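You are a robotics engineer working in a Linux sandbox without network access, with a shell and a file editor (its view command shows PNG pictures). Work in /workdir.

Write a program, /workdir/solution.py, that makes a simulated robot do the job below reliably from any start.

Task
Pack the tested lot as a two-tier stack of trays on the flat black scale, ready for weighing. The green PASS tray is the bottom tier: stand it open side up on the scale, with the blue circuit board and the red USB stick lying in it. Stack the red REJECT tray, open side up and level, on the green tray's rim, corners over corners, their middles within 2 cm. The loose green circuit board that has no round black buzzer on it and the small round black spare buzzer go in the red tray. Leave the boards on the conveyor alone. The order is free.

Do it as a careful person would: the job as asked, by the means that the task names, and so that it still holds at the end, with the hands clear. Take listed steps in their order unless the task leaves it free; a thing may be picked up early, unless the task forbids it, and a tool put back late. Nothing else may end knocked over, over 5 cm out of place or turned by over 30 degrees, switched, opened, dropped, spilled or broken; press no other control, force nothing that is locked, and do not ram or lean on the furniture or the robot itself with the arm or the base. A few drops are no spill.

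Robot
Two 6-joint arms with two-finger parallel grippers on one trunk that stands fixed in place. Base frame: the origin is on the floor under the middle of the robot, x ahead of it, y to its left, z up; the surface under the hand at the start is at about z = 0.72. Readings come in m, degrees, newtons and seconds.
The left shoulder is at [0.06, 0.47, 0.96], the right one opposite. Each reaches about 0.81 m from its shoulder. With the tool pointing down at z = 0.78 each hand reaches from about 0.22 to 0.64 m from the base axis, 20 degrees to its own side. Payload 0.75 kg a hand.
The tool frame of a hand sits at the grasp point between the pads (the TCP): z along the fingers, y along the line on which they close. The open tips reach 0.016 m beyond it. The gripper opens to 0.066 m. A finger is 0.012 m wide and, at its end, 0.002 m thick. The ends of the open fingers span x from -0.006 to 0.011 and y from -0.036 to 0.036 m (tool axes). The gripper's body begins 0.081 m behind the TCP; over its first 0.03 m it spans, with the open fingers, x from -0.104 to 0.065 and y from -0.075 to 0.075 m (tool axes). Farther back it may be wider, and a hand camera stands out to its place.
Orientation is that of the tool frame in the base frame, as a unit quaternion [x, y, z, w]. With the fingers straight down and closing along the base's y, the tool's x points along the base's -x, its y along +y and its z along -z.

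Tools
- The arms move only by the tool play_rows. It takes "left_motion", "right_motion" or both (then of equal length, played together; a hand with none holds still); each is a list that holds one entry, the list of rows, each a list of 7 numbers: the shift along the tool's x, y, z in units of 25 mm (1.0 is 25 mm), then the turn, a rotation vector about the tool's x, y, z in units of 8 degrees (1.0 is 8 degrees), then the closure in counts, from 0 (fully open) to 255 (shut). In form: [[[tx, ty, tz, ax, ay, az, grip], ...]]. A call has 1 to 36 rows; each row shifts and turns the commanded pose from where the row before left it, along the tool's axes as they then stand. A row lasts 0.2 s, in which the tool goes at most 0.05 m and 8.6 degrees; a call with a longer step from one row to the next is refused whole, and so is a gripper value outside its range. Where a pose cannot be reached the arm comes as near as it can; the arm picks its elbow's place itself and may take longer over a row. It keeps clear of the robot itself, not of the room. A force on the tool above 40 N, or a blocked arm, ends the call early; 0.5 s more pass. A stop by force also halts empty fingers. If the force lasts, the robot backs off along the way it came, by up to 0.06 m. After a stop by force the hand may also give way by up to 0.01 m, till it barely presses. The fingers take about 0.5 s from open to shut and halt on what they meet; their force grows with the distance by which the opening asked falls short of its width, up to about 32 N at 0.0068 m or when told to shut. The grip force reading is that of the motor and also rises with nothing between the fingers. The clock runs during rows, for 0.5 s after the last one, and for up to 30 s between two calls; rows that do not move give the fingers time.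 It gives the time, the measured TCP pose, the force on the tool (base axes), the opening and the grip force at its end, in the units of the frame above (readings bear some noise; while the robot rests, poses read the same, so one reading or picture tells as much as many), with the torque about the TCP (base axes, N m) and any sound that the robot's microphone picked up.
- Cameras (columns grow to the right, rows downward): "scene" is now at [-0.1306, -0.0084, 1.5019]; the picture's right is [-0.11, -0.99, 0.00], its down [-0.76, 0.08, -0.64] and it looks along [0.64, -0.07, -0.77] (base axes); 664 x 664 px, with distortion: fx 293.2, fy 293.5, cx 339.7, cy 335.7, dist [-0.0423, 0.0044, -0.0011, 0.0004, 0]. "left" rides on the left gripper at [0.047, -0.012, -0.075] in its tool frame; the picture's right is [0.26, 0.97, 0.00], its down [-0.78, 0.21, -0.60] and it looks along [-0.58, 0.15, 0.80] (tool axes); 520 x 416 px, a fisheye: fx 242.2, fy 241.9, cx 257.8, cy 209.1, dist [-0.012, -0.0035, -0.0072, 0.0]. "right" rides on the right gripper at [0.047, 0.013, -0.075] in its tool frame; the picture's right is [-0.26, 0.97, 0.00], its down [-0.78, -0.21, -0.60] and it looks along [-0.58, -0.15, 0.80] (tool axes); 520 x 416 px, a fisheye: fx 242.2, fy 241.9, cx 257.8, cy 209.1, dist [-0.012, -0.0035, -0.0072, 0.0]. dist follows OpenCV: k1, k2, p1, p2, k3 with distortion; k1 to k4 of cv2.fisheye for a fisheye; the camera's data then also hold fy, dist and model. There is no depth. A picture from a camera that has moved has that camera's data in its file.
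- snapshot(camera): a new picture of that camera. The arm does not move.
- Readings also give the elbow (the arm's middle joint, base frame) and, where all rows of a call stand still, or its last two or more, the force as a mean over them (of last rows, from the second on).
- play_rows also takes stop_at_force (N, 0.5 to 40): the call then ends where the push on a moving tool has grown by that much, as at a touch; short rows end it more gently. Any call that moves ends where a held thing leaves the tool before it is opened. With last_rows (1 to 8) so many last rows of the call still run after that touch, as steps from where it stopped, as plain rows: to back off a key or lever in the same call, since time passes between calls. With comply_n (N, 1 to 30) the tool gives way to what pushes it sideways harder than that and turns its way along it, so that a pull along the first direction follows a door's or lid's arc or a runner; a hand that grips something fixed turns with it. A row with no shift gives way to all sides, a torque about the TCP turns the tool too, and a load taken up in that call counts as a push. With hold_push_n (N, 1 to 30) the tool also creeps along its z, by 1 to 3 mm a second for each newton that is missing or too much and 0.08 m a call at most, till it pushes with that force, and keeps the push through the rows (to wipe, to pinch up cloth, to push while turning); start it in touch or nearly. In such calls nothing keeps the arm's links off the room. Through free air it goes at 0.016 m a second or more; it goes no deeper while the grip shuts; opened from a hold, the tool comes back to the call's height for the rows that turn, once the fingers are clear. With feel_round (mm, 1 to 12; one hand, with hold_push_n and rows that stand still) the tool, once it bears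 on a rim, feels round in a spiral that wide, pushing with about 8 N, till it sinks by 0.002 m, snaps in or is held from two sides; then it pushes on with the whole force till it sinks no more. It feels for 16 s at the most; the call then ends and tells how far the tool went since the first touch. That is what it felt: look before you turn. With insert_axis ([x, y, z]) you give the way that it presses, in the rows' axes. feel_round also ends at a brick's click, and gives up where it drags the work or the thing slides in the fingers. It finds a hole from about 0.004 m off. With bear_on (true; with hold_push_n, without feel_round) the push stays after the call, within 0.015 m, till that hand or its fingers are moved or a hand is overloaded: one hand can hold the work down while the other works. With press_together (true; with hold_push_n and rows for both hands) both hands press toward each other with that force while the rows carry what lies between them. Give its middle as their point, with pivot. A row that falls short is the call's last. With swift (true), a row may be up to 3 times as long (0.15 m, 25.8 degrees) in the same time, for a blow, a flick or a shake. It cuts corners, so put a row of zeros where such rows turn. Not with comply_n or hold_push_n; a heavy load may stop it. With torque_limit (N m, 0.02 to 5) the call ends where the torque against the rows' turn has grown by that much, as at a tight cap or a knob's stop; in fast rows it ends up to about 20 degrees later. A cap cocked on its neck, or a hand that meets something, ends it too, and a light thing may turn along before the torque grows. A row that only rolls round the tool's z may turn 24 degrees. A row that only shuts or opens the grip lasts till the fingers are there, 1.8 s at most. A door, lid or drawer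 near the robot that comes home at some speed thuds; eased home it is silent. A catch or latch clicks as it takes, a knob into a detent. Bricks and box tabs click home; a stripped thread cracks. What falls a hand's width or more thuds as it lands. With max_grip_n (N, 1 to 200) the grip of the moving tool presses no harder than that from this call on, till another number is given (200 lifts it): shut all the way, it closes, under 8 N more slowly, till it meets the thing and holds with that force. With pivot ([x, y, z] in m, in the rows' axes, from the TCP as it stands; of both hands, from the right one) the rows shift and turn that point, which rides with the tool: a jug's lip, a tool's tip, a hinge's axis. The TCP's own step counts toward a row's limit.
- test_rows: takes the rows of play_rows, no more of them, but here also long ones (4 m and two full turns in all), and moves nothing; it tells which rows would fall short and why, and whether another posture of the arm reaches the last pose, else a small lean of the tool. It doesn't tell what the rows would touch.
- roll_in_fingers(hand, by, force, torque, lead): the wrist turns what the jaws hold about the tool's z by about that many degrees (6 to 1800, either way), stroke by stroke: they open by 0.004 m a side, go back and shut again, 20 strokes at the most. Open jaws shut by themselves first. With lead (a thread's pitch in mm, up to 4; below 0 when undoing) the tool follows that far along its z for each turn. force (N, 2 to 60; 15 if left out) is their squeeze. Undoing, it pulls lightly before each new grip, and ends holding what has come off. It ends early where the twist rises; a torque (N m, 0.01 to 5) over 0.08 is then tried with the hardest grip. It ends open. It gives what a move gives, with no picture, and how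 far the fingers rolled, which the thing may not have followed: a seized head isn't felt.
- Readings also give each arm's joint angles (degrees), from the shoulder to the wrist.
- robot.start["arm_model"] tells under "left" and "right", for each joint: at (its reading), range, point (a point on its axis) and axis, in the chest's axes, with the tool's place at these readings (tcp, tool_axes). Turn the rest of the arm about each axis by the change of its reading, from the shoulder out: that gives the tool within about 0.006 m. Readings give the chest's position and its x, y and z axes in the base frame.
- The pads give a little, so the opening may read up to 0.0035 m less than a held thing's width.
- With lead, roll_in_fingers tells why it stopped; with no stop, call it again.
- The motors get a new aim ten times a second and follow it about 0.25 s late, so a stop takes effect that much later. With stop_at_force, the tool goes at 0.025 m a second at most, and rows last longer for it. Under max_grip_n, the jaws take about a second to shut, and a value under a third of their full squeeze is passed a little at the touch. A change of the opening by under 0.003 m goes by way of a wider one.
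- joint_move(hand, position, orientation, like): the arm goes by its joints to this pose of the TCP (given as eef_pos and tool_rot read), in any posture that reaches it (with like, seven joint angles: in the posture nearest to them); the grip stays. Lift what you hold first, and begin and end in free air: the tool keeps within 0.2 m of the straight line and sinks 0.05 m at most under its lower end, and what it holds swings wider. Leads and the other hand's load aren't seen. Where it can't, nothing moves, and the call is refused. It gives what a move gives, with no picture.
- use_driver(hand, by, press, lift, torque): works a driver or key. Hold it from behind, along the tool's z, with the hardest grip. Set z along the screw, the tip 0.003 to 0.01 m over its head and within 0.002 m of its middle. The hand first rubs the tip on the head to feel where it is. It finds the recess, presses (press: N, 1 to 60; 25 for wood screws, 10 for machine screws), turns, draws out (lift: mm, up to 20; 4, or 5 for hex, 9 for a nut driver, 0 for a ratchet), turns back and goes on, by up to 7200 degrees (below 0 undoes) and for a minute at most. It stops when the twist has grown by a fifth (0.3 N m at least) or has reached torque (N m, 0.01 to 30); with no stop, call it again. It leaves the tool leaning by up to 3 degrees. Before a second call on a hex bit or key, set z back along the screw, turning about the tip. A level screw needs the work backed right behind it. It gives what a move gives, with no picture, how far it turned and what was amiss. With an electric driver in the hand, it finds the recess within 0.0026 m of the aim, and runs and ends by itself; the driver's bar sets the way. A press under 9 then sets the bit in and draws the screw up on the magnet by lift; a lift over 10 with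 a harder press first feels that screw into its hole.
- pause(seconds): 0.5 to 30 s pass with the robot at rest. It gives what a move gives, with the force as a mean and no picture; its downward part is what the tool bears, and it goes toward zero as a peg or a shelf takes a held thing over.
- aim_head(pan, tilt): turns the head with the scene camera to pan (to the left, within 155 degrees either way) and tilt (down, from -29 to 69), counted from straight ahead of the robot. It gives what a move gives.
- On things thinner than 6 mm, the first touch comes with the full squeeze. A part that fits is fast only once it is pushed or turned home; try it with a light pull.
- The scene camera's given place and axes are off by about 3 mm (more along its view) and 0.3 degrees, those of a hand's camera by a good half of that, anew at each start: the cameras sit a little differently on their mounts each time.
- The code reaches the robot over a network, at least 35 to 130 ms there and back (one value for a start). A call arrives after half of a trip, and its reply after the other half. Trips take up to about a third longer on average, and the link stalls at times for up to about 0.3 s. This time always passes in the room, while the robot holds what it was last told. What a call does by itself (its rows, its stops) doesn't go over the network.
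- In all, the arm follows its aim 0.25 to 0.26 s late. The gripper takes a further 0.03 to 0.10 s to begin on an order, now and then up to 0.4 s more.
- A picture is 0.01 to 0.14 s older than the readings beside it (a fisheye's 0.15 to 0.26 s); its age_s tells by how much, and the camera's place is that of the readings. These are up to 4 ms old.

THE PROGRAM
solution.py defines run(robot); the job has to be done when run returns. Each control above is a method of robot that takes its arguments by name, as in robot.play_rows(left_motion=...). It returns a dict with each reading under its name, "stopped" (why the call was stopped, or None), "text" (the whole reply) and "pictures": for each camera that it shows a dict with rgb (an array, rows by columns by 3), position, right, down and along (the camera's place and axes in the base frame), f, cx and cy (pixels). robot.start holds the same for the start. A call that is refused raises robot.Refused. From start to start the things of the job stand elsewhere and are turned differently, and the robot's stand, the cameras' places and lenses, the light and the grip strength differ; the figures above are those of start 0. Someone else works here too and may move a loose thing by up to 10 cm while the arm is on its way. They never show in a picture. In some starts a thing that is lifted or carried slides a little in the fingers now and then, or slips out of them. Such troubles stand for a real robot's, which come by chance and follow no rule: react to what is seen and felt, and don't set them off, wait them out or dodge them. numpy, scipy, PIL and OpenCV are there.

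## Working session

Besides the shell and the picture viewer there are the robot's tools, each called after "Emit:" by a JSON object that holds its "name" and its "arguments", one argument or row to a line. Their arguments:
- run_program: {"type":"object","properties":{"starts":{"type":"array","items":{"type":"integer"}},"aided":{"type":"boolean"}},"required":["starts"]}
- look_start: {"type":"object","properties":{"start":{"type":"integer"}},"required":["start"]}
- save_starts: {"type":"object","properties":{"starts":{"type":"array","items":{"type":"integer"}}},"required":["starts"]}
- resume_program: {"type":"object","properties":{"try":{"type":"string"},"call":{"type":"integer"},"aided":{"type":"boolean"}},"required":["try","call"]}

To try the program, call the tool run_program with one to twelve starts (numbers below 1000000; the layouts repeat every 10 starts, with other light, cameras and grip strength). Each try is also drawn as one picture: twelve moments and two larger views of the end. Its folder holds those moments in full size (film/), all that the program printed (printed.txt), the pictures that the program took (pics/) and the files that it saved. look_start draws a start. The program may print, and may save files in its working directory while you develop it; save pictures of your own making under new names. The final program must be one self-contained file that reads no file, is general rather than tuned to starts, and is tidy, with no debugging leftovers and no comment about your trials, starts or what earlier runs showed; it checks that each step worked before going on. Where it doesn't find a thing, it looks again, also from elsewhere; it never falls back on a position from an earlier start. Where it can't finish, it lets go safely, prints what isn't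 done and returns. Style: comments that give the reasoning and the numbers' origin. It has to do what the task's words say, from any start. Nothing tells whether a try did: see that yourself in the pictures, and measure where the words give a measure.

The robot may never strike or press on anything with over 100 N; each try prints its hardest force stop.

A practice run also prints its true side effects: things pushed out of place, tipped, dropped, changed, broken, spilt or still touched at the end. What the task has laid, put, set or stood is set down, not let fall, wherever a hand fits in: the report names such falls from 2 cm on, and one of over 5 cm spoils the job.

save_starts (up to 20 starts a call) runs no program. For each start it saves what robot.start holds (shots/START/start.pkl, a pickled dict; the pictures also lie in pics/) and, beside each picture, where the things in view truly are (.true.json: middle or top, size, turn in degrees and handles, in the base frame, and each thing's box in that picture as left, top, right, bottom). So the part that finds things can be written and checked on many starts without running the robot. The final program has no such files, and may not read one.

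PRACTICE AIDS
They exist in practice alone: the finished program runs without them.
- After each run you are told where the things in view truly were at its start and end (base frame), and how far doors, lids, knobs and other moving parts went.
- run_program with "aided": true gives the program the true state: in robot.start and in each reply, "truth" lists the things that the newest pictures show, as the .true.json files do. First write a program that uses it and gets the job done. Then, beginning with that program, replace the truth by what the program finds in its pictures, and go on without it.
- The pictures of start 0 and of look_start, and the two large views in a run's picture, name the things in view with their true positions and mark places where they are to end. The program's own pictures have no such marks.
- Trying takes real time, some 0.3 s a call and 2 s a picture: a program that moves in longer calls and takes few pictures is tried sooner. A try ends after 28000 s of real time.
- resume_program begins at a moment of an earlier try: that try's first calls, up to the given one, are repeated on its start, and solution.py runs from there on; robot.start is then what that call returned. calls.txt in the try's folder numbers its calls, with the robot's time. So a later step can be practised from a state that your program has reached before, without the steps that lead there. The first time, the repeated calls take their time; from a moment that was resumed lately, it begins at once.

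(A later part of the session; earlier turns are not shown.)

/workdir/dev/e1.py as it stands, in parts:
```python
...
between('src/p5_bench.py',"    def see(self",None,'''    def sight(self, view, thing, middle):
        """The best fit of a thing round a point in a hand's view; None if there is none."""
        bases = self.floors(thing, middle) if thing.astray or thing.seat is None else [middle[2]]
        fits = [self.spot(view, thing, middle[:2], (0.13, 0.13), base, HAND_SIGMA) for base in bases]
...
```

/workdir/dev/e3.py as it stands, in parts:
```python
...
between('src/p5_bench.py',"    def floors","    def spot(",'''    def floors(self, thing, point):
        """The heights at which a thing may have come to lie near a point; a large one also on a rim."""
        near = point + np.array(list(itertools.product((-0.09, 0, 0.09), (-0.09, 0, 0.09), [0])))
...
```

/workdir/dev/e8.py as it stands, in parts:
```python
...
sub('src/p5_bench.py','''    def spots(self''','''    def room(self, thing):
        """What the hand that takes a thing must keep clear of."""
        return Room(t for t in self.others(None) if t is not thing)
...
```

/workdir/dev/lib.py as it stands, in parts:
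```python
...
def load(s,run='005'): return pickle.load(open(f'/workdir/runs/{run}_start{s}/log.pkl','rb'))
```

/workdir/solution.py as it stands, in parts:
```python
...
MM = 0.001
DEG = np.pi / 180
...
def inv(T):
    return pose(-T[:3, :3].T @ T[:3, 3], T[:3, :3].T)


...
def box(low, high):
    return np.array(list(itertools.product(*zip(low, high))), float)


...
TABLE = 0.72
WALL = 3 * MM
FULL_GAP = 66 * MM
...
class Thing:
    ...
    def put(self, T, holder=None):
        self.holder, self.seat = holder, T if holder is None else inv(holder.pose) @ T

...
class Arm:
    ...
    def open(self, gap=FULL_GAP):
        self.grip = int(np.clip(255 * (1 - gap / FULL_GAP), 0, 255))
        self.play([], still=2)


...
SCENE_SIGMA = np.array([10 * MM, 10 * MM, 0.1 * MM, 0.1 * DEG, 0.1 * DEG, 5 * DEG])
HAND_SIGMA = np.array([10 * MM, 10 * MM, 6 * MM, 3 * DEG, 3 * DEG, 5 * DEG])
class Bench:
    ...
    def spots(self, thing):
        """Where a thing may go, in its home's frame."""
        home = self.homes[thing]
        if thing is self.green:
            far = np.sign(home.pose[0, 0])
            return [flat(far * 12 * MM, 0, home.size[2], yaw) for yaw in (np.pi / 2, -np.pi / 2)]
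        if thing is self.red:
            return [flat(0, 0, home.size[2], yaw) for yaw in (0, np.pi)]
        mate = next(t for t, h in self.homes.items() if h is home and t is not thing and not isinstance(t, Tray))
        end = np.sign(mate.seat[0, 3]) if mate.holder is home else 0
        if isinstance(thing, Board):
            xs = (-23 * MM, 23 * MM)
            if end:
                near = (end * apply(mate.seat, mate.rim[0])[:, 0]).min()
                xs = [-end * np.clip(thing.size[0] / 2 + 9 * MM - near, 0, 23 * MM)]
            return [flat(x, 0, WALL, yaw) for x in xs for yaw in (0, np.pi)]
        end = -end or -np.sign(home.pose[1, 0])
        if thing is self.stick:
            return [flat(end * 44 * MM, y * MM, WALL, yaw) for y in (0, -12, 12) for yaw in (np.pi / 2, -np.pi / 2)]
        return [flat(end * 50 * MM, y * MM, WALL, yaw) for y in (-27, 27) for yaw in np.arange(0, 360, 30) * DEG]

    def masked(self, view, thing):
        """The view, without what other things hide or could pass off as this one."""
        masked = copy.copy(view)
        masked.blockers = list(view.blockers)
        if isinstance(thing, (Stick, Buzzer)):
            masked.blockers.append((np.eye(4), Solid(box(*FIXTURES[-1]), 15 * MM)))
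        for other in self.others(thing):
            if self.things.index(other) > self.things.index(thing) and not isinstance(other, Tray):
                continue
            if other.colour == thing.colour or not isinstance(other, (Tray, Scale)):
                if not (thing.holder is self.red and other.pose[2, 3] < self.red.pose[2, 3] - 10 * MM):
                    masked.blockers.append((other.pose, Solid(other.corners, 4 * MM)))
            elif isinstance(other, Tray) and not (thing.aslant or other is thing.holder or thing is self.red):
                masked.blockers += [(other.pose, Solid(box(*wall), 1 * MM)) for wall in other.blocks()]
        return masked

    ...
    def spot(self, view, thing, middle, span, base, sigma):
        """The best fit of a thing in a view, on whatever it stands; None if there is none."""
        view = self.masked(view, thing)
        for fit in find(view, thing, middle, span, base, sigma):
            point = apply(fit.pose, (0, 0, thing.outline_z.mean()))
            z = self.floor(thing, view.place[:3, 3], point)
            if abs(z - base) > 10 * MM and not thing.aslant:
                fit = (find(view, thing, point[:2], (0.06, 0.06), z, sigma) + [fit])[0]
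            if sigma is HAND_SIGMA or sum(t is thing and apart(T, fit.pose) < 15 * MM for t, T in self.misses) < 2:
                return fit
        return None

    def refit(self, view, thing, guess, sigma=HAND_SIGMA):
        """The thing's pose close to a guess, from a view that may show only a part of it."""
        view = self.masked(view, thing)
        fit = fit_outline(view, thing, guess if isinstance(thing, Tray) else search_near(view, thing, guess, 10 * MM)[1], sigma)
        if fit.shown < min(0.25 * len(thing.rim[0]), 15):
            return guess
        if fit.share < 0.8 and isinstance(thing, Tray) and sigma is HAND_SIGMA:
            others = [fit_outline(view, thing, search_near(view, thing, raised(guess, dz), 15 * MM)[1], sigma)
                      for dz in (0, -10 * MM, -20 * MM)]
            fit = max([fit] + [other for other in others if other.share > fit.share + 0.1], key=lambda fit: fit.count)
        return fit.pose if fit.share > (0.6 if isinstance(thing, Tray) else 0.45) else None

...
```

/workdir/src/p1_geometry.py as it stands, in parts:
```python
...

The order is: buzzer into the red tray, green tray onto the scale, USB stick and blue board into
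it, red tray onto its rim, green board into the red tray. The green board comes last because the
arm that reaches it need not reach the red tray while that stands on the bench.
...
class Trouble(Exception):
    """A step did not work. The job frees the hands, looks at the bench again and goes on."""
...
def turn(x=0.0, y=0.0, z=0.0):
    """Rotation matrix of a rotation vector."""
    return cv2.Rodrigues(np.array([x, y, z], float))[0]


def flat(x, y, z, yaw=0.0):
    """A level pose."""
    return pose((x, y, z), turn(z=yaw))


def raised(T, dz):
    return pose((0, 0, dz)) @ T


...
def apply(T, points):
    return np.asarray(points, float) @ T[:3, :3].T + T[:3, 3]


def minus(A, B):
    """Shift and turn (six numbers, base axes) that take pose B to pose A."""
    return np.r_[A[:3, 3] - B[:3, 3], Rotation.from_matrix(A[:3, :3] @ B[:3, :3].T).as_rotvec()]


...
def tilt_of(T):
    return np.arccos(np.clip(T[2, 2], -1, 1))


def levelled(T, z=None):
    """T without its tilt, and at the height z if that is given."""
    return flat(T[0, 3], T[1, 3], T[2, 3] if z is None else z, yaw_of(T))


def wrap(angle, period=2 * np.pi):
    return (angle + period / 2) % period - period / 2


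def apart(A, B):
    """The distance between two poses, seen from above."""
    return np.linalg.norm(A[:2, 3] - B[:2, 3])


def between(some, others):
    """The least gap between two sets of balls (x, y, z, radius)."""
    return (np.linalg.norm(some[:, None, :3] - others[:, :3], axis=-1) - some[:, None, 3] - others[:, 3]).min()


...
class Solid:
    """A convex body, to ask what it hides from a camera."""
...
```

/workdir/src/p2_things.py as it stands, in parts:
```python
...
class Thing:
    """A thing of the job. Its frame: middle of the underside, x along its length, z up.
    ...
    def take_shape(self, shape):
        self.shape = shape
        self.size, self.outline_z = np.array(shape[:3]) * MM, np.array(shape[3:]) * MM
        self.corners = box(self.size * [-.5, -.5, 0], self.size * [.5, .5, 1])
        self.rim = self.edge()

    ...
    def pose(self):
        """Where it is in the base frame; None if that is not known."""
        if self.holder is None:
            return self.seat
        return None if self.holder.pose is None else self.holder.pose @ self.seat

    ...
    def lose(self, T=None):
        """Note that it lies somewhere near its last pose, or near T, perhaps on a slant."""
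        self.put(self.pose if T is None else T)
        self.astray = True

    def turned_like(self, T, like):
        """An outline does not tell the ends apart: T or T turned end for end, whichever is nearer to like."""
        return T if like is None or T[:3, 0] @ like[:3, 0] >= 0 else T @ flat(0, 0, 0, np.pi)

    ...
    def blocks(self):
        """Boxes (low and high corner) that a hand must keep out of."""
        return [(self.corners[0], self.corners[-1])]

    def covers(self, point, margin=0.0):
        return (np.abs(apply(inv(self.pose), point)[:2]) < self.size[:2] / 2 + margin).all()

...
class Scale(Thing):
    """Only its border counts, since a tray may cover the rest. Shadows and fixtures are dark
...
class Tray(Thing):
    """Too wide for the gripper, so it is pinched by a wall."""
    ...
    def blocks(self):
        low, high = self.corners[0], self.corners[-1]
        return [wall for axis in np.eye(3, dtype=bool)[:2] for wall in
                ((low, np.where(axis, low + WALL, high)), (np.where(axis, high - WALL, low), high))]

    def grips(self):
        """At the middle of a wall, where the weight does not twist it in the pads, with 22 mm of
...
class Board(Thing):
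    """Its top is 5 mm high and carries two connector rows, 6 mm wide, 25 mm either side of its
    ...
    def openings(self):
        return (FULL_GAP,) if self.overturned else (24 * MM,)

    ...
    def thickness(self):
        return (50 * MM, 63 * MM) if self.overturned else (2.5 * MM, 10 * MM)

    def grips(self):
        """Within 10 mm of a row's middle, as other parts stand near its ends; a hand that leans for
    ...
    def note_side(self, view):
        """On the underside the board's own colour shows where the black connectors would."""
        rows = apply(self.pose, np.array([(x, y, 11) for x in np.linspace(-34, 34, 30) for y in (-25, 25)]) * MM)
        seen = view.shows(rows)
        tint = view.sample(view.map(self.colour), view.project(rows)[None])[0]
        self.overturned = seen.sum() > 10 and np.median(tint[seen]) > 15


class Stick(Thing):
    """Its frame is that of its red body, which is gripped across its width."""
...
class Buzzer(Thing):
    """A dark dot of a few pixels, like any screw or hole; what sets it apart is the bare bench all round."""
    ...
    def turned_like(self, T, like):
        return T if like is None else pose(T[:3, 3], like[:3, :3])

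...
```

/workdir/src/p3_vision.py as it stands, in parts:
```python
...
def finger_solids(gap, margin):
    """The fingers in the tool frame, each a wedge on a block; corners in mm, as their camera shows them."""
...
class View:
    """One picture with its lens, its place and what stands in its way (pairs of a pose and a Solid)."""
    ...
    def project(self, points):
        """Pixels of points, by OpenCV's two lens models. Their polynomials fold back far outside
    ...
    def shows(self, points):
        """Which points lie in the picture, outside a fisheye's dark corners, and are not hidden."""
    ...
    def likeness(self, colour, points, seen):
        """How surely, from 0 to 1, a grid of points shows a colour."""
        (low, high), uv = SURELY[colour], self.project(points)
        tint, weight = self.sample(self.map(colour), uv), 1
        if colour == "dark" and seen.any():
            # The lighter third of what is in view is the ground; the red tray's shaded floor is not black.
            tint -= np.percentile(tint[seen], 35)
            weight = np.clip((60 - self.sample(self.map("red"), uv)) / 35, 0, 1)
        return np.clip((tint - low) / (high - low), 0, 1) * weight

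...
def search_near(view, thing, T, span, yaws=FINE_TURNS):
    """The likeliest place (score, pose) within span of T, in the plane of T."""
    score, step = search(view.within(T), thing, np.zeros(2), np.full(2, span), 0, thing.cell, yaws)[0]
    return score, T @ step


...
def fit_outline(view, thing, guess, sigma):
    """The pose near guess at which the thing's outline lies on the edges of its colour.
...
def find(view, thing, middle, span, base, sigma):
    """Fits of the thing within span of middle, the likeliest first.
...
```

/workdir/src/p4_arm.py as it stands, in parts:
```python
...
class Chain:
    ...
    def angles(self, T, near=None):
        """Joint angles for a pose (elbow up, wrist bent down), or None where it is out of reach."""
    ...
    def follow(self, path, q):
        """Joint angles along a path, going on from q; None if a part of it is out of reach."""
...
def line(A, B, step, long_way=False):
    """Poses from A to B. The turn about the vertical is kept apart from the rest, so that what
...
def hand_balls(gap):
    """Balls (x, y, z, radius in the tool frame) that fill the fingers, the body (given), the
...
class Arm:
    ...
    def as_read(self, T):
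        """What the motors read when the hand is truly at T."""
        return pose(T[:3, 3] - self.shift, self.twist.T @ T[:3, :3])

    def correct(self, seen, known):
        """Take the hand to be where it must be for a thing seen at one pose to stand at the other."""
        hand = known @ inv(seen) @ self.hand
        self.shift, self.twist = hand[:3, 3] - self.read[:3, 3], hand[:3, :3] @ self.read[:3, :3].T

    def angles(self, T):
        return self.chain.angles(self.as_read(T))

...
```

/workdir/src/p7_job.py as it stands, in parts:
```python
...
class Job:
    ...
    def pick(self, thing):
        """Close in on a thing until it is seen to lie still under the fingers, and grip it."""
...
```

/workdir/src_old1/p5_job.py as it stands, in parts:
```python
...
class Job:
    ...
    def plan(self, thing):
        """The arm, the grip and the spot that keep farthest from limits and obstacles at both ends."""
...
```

```bash
cd /workdir && cat > src/p5_bench.py <<'EOF'


# ---------------------------------------------------------------- what stands where

# Boxes to keep out of. The robot's stand differs by 5 cm ahead and sideways, so each box is drawn
# where its fixture comes nearest.
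STAND_PLAY = 0.05
DECK = ((-0.2, -0.7, 0.0), (0.18, 0.7, 0.855))       # what the robot's shoulders stand on
FRAME = ((0.22, -0.62, 0.0), (0.75, -0.51, 1.11))    # the guard at the bench's right end
POST = ((0.63, -0.62, 0.0), (0.75, -0.51, 1.40))     # its far post
CONVEYOR = ((0.65, -0.55, 0.0), (0.72, 0.27, 0.815))
MACHINE = ((0.70, -0.55, 0.0), (1.00, 0.90, 0.93))   # the test station behind the conveyor
PANEL = ((0.52, 0.225, 0.0), (0.75, 0.80, 0.80))     # the controls, with their buttons
FIXTURES = [DECK, FRAME, POST, CONVEYOR, MACHINE, PANEL]
# The bench between these. The boards with a buzzer ride on the conveyor, which is left out of the
# search, so the green board that is found here is the loose one.
BENCH_MIDDLE, BENCH_SPAN = (0.45, 0.04), (0.22, 0.53)


class Bench:
    """What is known of the things, and how pictures bring it up to date."""

    def __init__(self):
        self.scale = Scale("scale", "dark", (220, 170, 18, 0, 18))
        self.green = Tray("green tray", "green", (160, 120, 35, 0, 35))
        self.red = Tray("red tray", "red", (160, 120, 35, 0, 35))
        self.blue = Board("blue board", "blue", (94, 62, 12, 3.5, 5))
        self.board = Board("green board", "green", (94, 62, 12, 3.5, 5))
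        # The stick's second shape is that on its narrow side, where it may land after a slip.
        self.stick = Stick("USB stick", "red", (43.5, 18, 9, 2.5, 6.5), (43.5, 9, 18, 2.5, 15.5))
        self.buzzer = Buzzer("buzzer", "dark", (12.6, 12.6, 10, 0, 10))
        self.parts = [self.blue, self.board, self.stick, self.buzzer]
        # Large before small: each is found first, and then kept from passing for those after it.
        self.things = [self.scale, self.green, self.red] + self.parts
        # Where each thing goes, in the order of the job, and what has to be in place before it.
        self.homes = {self.buzzer: self.red, self.green: self.scale, self.stick: self.green,
                      self.blue: self.green, self.red: self.green, self.board: self.red}
        self.waits_for = {self.stick: [self.green], self.blue: [self.green], self.board: [self.red],
                          self.red: [self.green, self.stick, self.blue]}
        self.misses = []  # (thing, pose) where the scene camera saw a part and a hand did not get it

    def todo(self):
        return [thing for thing, home in self.homes.items() if thing.holder is not home]

    def ready(self, thing):
        return not self.homes[thing].astray and not set(self.waits_for.get(thing, ())) & set(self.todo())

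    def others(self, thing=None):
        """The things whose place is known, but for this one and what it holds."""
        return [t for t in self.things if t.pose is not None and (thing is None or thing not in (t, t.holder))]

    def room(self, thing):
        """What the hand that takes a thing must keep clear of."""
        return Room(t for t in self.others() if t is not thing)

    def spots(self, thing):
        """Where a thing may go, in its home's frame."""
        home = self.homes[thing]
        if thing is self.green:
            # The pan's middle lies 18 mm beyond the scale's, away from the tare button. 12 mm is
            # well on the pan and spares the arms some reach.
            far = np.sign(home.pose[0, 0])
            return [flat(far * 12 * MM, 0, home.size[2], yaw) for yaw in (np.pi / 2, -np.pi / 2)]
        if thing is self.red:
            return [flat(0, 0, home.size[2], yaw) for yaw in (0, np.pi)]

        # A tray takes a board and a small part, each at its own end of the 154 x 114 mm floor.
        mate = next(t for t in self.parts if self.homes[t] is home and t is not thing)
        end = np.sign(mate.seat[0, 3]) if mate.holder is home else 0
        if isinstance(thing, Board):
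            # As near the middle as 9 mm from its mate allows, and at least 7 mm from the wall.
            xs = (-23 * MM, 23 * MM)
            if end:
                near = (end * apply(mate.seat, mate.rim[0])[:, 0]).min()
                xs = [-end * np.clip(thing.size[0] / 2 + 9 * MM - near, 0, 23 * MM)]
            return [flat(x, 0, WALL, yaw) for x in xs for yaw in (0, np.pi)]
        # The right end if both are free, far enough from the walls for the fingers to open.
        end = -end or -np.sign(home.pose[1, 0])
        if thing is self.stick:
            return [flat(end * 44 * MM, y * MM, WALL, yaw) for y in (0, -12, 12) for yaw in (np.pi / 2, -np.pi / 2)]
        # The buzzer goes towards a corner, out of the way of the finger that will pinch the wall.
        return [flat(end * 50 * MM, y * MM, WALL, yaw) for y in (-27, 27) for yaw in np.arange(0, 360, 30) * DEG]

    def masked(self, view, thing):
        """The view, without what other things hide or could pass off as this one."""
        masked = copy.copy(view)
        masked.blockers = list(view.blockers)
        if isinstance(thing, (Stick, Buzzer)):
            # The panel has small red and black buttons.
            masked.blockers.append((np.eye(4), Solid(box(*PANEL), 15 * MM)))
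        for other in self.others(thing):
            if other in self.parts and self.things.index(other) > self.things.index(thing):
                continue
            if other in self.parts or other.colour == thing.colour:
                # All of it, unless it is in the tier below the one that is looked into.
                if not (thing.holder is self.red and other.pose[2, 3] < self.red.pose[2, 3] - 10 * MM):
                    masked.blockers.append((other.pose, Solid(other.corners, 4 * MM)))
            elif isinstance(other, Tray) and not (thing.aslant or other is thing.holder or thing is self.red):
                # Only its walls, and not for what may stand on them or is known to lie between them.
                masked.blockers += [(other.pose, Solid(box(*wall), 1 * MM)) for wall in other.blocks()]
        return masked

    def floor(self, thing, eye, point):
        """The height at which a thing stands that is seen from eye in the direction of point:
        in or on a tray, on the scale or on the bench. On a top its middle has to be 20 mm in."""
        for holder in (self.red, self.green, self.scale):
            if holder.pose is None or self.things.index(holder) >= self.things.index(thing):
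                continue
            inside = isinstance(holder, Tray) and thing in self.parts
            z = holder.pose[2, 3] + (WALL if inside else holder.size[2])
            middle = z + thing.outline_z.mean()
            if holder.covers(eye + (point - eye) * (middle - eye[2]) / (point[2] - eye[2]), 0 if inside else -20 * MM):
                return z
        return TABLE

    def floor_under(self, thing, point):
        return self.floor(thing, point + (0, 0, 1), point)

    def floors(self, thing, point):
        """The heights at which a thing may have come to lie near a point; a large one also on a rim."""
        near = point + np.array(list(itertools.product((-0.09, 0, 0.09), (-0.09, 0, 0.09), [0])))
        rims = {tray.pose[2, 3] + tray.size[2] for tray in self.others(thing)
                if thing.aslant and isinstance(tray, Tray) and tray.covers(point, 0.06)}
        return rims | {self.floor_under(thing, p) for p in near}

    def spot(self, view, thing, middle, span, base, sigma):
        """The best fit of a thing in a view, on whatever it stands; None if there is none."""
        view = self.masked(view, thing)
        for fit in find(view, thing, middle, span, base, sigma):
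            point = apply(fit.pose, (0, 0, thing.outline_z.mean()))
            z = self.floor(thing, view.place[:3, 3], point)
            if abs(z - base) > 10 * MM and not thing.aslant:
                fit = (find(view, thing, point[:2], (0.06, 0.06), z, sigma) + [fit])[0]
            # What the scene camera sees where a hand has twice got nothing is something else.
            if sigma is HAND_SIGMA or sum(t is thing and apart(T, fit.pose) < 15 * MM for t, T in self.misses) < 2:
                return fit
        return None

    def refit(self, view, thing, guess, sigma=HAND_SIGMA):
        """The thing's pose close to a guess, from a view that may show only a part of it.
        The guess itself if too little is in view to tell; None if the thing is not there."""
        view, tray = self.masked(view, thing), isinstance(thing, Tray)
        fit = fit_outline(view, thing, guess if tray else search_near(view, thing, guess, 10 * MM)[1], sigma)
        if fit.shown < min(0.25 * len(thing.rim[0]), 15):
            return guess
        if fit.share < 0.8 and tray and sigma is HAND_SIGMA:
            # A tray that is held by one wall may have slid or sagged beyond the reach of one fit.
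            others = [fit_outline(view, thing, search_near(view, thing, raised(guess, dz), 15 * MM)[1], sigma)
                      for dz in (0, -10 * MM, -20 * MM)]
            fit = max([fit] + [other for other in others if other.share > fit.share + 0.1], key=lambda fit: fit.count)
        return fit.pose if fit.share > (0.6 if tray else 0.45) else None

    def stands(self, view):
        """Whether the scene camera shows both trays of the stack where they were left. It sees
        only a strip of the green one; 16 mm leaves that some error within the task's 20 mm."""
        T = self.refit(view, self.red, self.red.pose, SCENE_SIGMA)
        if T is None:
            return False
        view = copy.copy(view)
        view.blockers = view.blockers + [(T, Solid(self.red.corners))]
        under = search_near(view, self.green, self.green.pose, 40 * MM, [0])[1]
        return apart(T, self.red.pose) < 10 * MM and apart(T, under) < 16 * MM

    def survey(self, view):
        """Find the scale, the trays and all that is not yet packed in the scene camera's view.
        What is astray is left to the hands' cameras, which can tell a slant."""
        # The fixtures are masked where they are farthest, so as to hide nothing on the bench.
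        view.blockers = [(pose((STAND_PLAY, STAND_PLAY * (fixture is PANEL), 0)), Solid(box(*fixture)))
                         for fixture in (CONVEYOR, MACHINE, PANEL)]
        scale, green, red = self.scale, self.green, self.red
        if red.holder is green and not self.stands(view):
            red.lose()
        for thing in self.things:
            if thing in self.parts:
                hidden = thing.holder is not None
            else:
                hidden = red.holder is green or red.astray or (thing is scale and green.astray)
            if hidden or thing.astray:
                continue
            fit = self.spot(view, thing, BENCH_MIDDLE, BENCH_SPAN, TABLE, SCENE_SIGMA)
            if fit is not None:
                thing.put(thing.turned_like(levelled(fit.pose), thing.pose), thing.holder)
            elif thing.pose is not None and thing in self.parts:
                thing.lose()
        if scale.pose is not None and green.pose is not None and not green.astray:
            # Within these bounds the green tray is wholly on the pan and clear of the tare button.
            off = minus(green.pose, scale.pose @ self.spots(green)[0])
            square = np.linalg.norm(off[:3]) < 12 * MM and abs(wrap(off[5], np.pi)) < 8 * DEG
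            green.put(green.pose, scale if square else None)

    def sight(self, view, thing, middle):
        """The best fit of a thing round a point in a hand's view; None if there is none.
        Someone may have moved it by 10 cm (given), and the hand may be off by 3 cm more."""
        lost = thing.astray or thing.pose is None
        shapes, bases = (thing.shapes, self.floors(thing, middle)) if lost else ([thing.shape], [middle[2]])
        best, lies = None, thing.shape
        for shape, base in itertools.product(shapes, bases):
            thing.take_shape(shape)
            fit = self.spot(view, thing, middle[:2], (0.13, 0.13), base, HAND_SIGMA)
            if fit is not None and (best is None or fit.score > best.score):
                best, lies = fit, shape
        thing.take_shape(lies)
        return best

    def see(self, arm, thing, view):
        """Look for a thing round where it should be, and tell whether it is there.
        A clear view of a tray corrects the hand's pose; any other view corrects the thing's."""
        before = thing.pose
        fit = self.sight(view, thing, before[:3, 3])
        if fit is None:
            return False
        T = thing.turned_like(fit.pose, before)
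        # An uncorrected hand may be off by 6 degrees and more (given), a corrected one by about 2.
        level = tilt_of(T) < (4 if thing.aslant else 9) * DEG
        sure = fit.share > 0.85 and fit.spread[3:5].max() < 1.4 * DEG
        if isinstance(thing, Tray) and level and sure and not thing.astray:
            known = levelled(T, self.floor(thing, view.place[:3, 3], apply(T, (0, 0, thing.outline_z.mean()))))
            # As far as the hand's own error can explain it, the tray is where the scene camera
            # saw it. Beyond that it has been moved, and only its height and level are known.
            if apart(T, before) < 25 * MM and abs(minus(T, before)[5]) < 9 * DEG:
                known = levelled(before, known[2, 3])
            arm.correct(T, known)
            view.place, T = arm.hand @ arm.mount, known
        elif level:
            T = levelled(T)
        thing.put(T, thing.holder)
        if thing.astray and isinstance(thing, Board):
            thing.note_side(view)
        return True

    def lies_in(self, arm, thing, view):
        """Whether the view shows a part down in its tray, with every corner between the walls and
        under the rim; it is noted either way. One that is already packed may also be out of sight."""
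        home, packed = self.homes[thing], thing.holder is not None
        thing.put(thing.pose, home)
        if self.see(arm, thing, view):
            corners = apply(thing.seat, thing.corners)
            inside = (np.abs(corners) < home.size * (0.5, 0.5, 1) + (4 * MM, 4 * MM, 0)).all()
        else:
            inside = packed and self.masked(view, thing).shows(apply(thing.pose, thing.corners)).mean() < 0.6
        if inside:
            thing.seat, thing.astray = levelled(thing.seat, WALL), False
        else:
            thing.lose()
        return inside
EOF
cat > src/p6_plan.py <<'EOF'


# ---------------------------------------------------------------- planning
# Costs are squares of a shortfall over its scale, so that about 1 means "worth avoiding".

LOOK_HEIGHT = 90 * MM  # from this far over its grip a part shows whole between the open fingers


class Room:
    """The fixtures and some things as boxes to keep clear of; solid counts a tray's inside too."""

    def __init__(self, things, solid=False):
        boxes = [(np.eye(4), low, high) for low, high in np.array(FIXTURES)]
        for thing in things:
            boxes += [(inv(thing.pose), *b) for b in (Thing.blocks(thing) if solid else thing.blocks())]
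        self.back, self.low, self.high = (np.array(column) for column in zip(*boxes))

    def clearance(self, balls):
        """The least gap between the balls and the boxes; below 0 where they overlap."""
        local = np.einsum("bij,pj->pbi", self.back[:, :3, :3], balls[:, :3]) + self.back[:, :3, 3]
        out = np.maximum(self.low - local, local - self.high)
        distance = np.linalg.norm(np.maximum(out, 0), axis=-1) + np.minimum(out.max(-1), 0)
        return (distance.min(1) - balls[:, 3]).min()


class Plan:
    """Which arm takes a thing, by which grip (the hand in the thing's frame), and to which spot."""

    def __init__(self, arm, thing, grip, opening, home, spot):
        self.arm, self.thing, self.grip, self.opening, self.home, self.spot = arm, thing, grip, opening, home, spot

    @property
    def target(self):
        return self.home.pose @ self.spot

    @property
    def held(self):
        """Where the thing is while the hand holds it."""
        return self.arm.hand @ inv(self.grip)


def awkwardness(arm, T, gap, room, lift):
    """The cost of having the hand at T and at lift over it, and the joint angles at T.
    These are None where it cannot be done."""
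    q, over = arm.angles(T), raised(T, lift)
    high = None if q is None else arm.chain.angles(arm.as_read(over), q)
    if high is None:
        return np.inf, None
    balls = arm.balls(T, q, gap)
    fingers, body = balls[balls[:, 3] <= 10 * MM], balls[balls[:, 3] > 10 * MM]
    clear = min(room.clearance(balls), room.clearance(arm.balls(over, high, FULL_GAP)),
                (body[:, 2] - body[:, 3]).min() - TABLE - 10 * MM)
    # The balls stand out from the body by about 10 mm, and from the fingers by 2 mm.
    if clear < -10 * MM or room.clearance(fingers) < -2 * MM:
        return np.inf, None
    strain = max(arm.chain.strain(arm.as_read(T), q), arm.chain.strain(arm.as_read(over), high))
    return strain + (max(15 * MM - clear, 0) / (5 * MM)) ** 2, q


def make_plan(bench, arms, thing, failed=()):
    """The arm, the grip and the spot that keep farthest from limits and obstacles at both ends;
    None if there are none. Upright grips come first, and grips unlike those that have failed."""
    home, room, picks, plans = bench.homes[thing], bench.room(thing), [], []
    for arm, grip, opening in itertools.product(arms, thing.grips(), thing.openings):
        cost, q = awkwardness(arm, thing.pose @ grip, opening, room, LOOK_HEIGHT)
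        if q is not None:
            lean, roll = np.arccos(-grip[2, 2]), abs(grip[2, 1])
            cost += (lean / (14 * DEG)) ** 2 + roll / (3 * DEG) + (thing.openings[0] - opening) / (2 * MM)
            cost += 3 * sum(old is not None and old.arm is arm and old.thing is thing and
                            np.linalg.norm(minus(old.grip, grip)[3:]) < 40 * DEG for old in failed)
            picks.append((cost, arm, grip, opening, q))

    for cost, arm, grip, opening, q in sorted(picks, key=lambda pick: pick[0]):
        if len(plans) > 5 and cost > sorted(p[0] for p in plans)[5]:
            break  # the far end only adds to a cost, so no later grip gets among the best six
        for spot in bench.spots(thing):
            final = home.pose @ spot @ grip
            # There the fingers are a little open, and come from over a tray's rim.
            extra, end = awkwardness(arm, final, thing.thickness[1] + 4 * MM, room, 70 * MM)
            if thing is bench.red:
                # Held by the wall on its own side, 78 mm out, it leaves the other hand room to watch.
                extra += (78 * MM - (final - home.pose)[1, 3] * np.sign(arm.chain.shoulder[1])) / (15 * MM)
            if end is not None:
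                winding = 0.4 * abs(end[5] - q[5]) + 0.1 * abs(q[5])
                plans.append((cost + extra + winding, Plan(arm, thing, grip, opening, home, spot), q))

    ranked = sorted(plans, key=lambda p: p[0])
    return next((plan for _, plan, q in ranked if way(bench, plan, thing.pose, plan.target, q)), None)


def way(bench, plan, start, end, q):
    """Hand poses that carry a thing from start to over end; None if the arm cannot follow them.
    It goes as low as 20 mm over what lies between allows, so that a slip is only a short fall."""
    arm, thing, grip = plan.arm, plan.thing, plan.grip
    room = Room(bench.others(thing), solid=True)
    under = np.column_stack([thing.rim[0], np.zeros(len(thing.rim[0]))])
    shape = np.vstack([under, [np.r_[apply(grip, b[:3]), b[3]] for b in hand_balls(thing.thickness[1])[:-2]]])
    for long_way in (False, True):  # the wrist's range may only allow the turn the other way round
        path = [levelled(start, TABLE)] + line(levelled(start, TABLE), levelled(end, TABLE), 22 * MM, long_way)
        lifts = np.full(len(path), 38 * MM)  # the least is what clears the scale; 0.12 m clears the stack
        for i, T in enumerate(path):
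            while lifts[i] < 0.12 and room.clearance(
                    np.column_stack([apply(raised(T, lifts[i]), shape[:, :3]), shape[:, 3]])) < 20 * MM:
                lifts[i] += 4 * MM
        lifts[0] = max(lifts[0], start[2, 3] - TABLE)
        # The arm trails by a row (given), so a height is kept a step before and after, and then ramps off.
        steps = np.arange(len(path))
        lifts = (lifts - 18 * MM * np.maximum(np.abs(steps - steps[:, None]) - 1, 0)).max(1)
        path = [raised(T, lift) @ grip for T, lift in zip(path, lifts)]
        path = line(start @ grip, path[0], 12 * MM) + path[1:]
        if arm.chain.follow([arm.as_read(T) for T in path], q) is not None:
            return path
    return None


def vantage(bench, arm, eyes, aim, targets, like=None, beside=None):
    """A hand pose with the camera at one of eyes, best the first, that shows most of the targets.
    The hand stays turned much as in the pose like, and clear of the balls beside."""
    room, best = Room(bench.others(), solid=True), (np.inf, None)
    # The fingers fill the lower part of the picture, so the camera nods to put aim above its middle.
    for eye, spin, nod in itertools.product(eyes, np.arange(0, 360, 20) * DEG, np.array([10, 20, 30]) * DEG):
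        along = (aim - eye) / np.linalg.norm(aim - eye)
        right = np.cross(along, (np.cos(spin), np.sin(spin), 0))
        right /= np.linalg.norm(right)
        camera = pose(eye, np.column_stack([right, np.cross(along, right), along]) @ turn(x=-nod))
        T = camera @ inv(arm.mount)
        q = arm.angles(T)
        if q is None:
            continue
        view, balls = View(arm.lens, place=camera), arm.balls(T, q, FULL_GAP)
        view.blockers = [(T, solid) for solid in finger_solids(FULL_GAP, 5 * MM)]
        # The hand may not be corrected yet, which takes 30 mm off its room.
        clear = min(room.clearance(balls) - 30 * MM, np.inf if beside is None else between(balls, beside))
        cost = (30 * (1 - view.shows(targets).mean()) + np.linalg.norm(eye - eyes[0]) / (10 * MM)
                + arm.chain.strain(arm.as_read(T), q) + 0.3 * abs(q[5]) + (max(40 * MM - clear, 0) / (10 * MM)) ** 2)
        if like is not None:
            cost += np.linalg.norm(minus(T, like)[3:]) / (30 * DEG)
        if clear > 0 and cost < best[0]:
            best = cost, T
    if best[1] is None:
        raise Trouble("the %s hand cannot get a view" % arm.side)
    return best[1]
EOF
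cd dev; python3 - <<'EOF'
from lib import *
# where does aim fall in the picture for a nod? and how far is the pan from its edges?
s=pickle.load(open('/workdir/shots/0/start.pkl','rb')); lens=s['pictures']['left']
eye=np.array([.4,0,.95]); aim=np.array([.4,0,.75]); along=(aim-eye)/.2; right=np.cross(along,(1,0,0))
cam=pose(eye,np.column_stack([right,np.cross(along,right),along])@turn(x=-20*DEG)); print(View(lens,place=cam).project(aim),lens['cy'])
for t in json.load(open('/workdir/shots/0/pics/000_scene.true.json'))['things']:
    if 'scale' in t['name']: print({k:v for k,v in t.items() if k!='box'})
EOF
```

```text
[257.8 124.8] 209.1
{'name': 'kitchen scale pan', 'top': [0.428, -0.098, 0.738], 'size': [0.146, 0.14], 'yaw': -90.0}
{'name': 'kitchen scale tare button', 'centre': [0.324, -0.153, 0.739], 'handles': [[0.324, -0.153, 0.741]], 'moves': 'slides', 'axis': [0.0, 0.0, -1.0], 'now': -0.0, 'shut_open': [0.0, 0.002]}
{'name': 'kitchen scale', 'centre': [0.41, -0.098, 0.729], 'size': [0.17, 0.22, 0.018], 'yaw': -90.0, 'tilt': 0, 'foot_top_z': [0.72, 0.738]}
```

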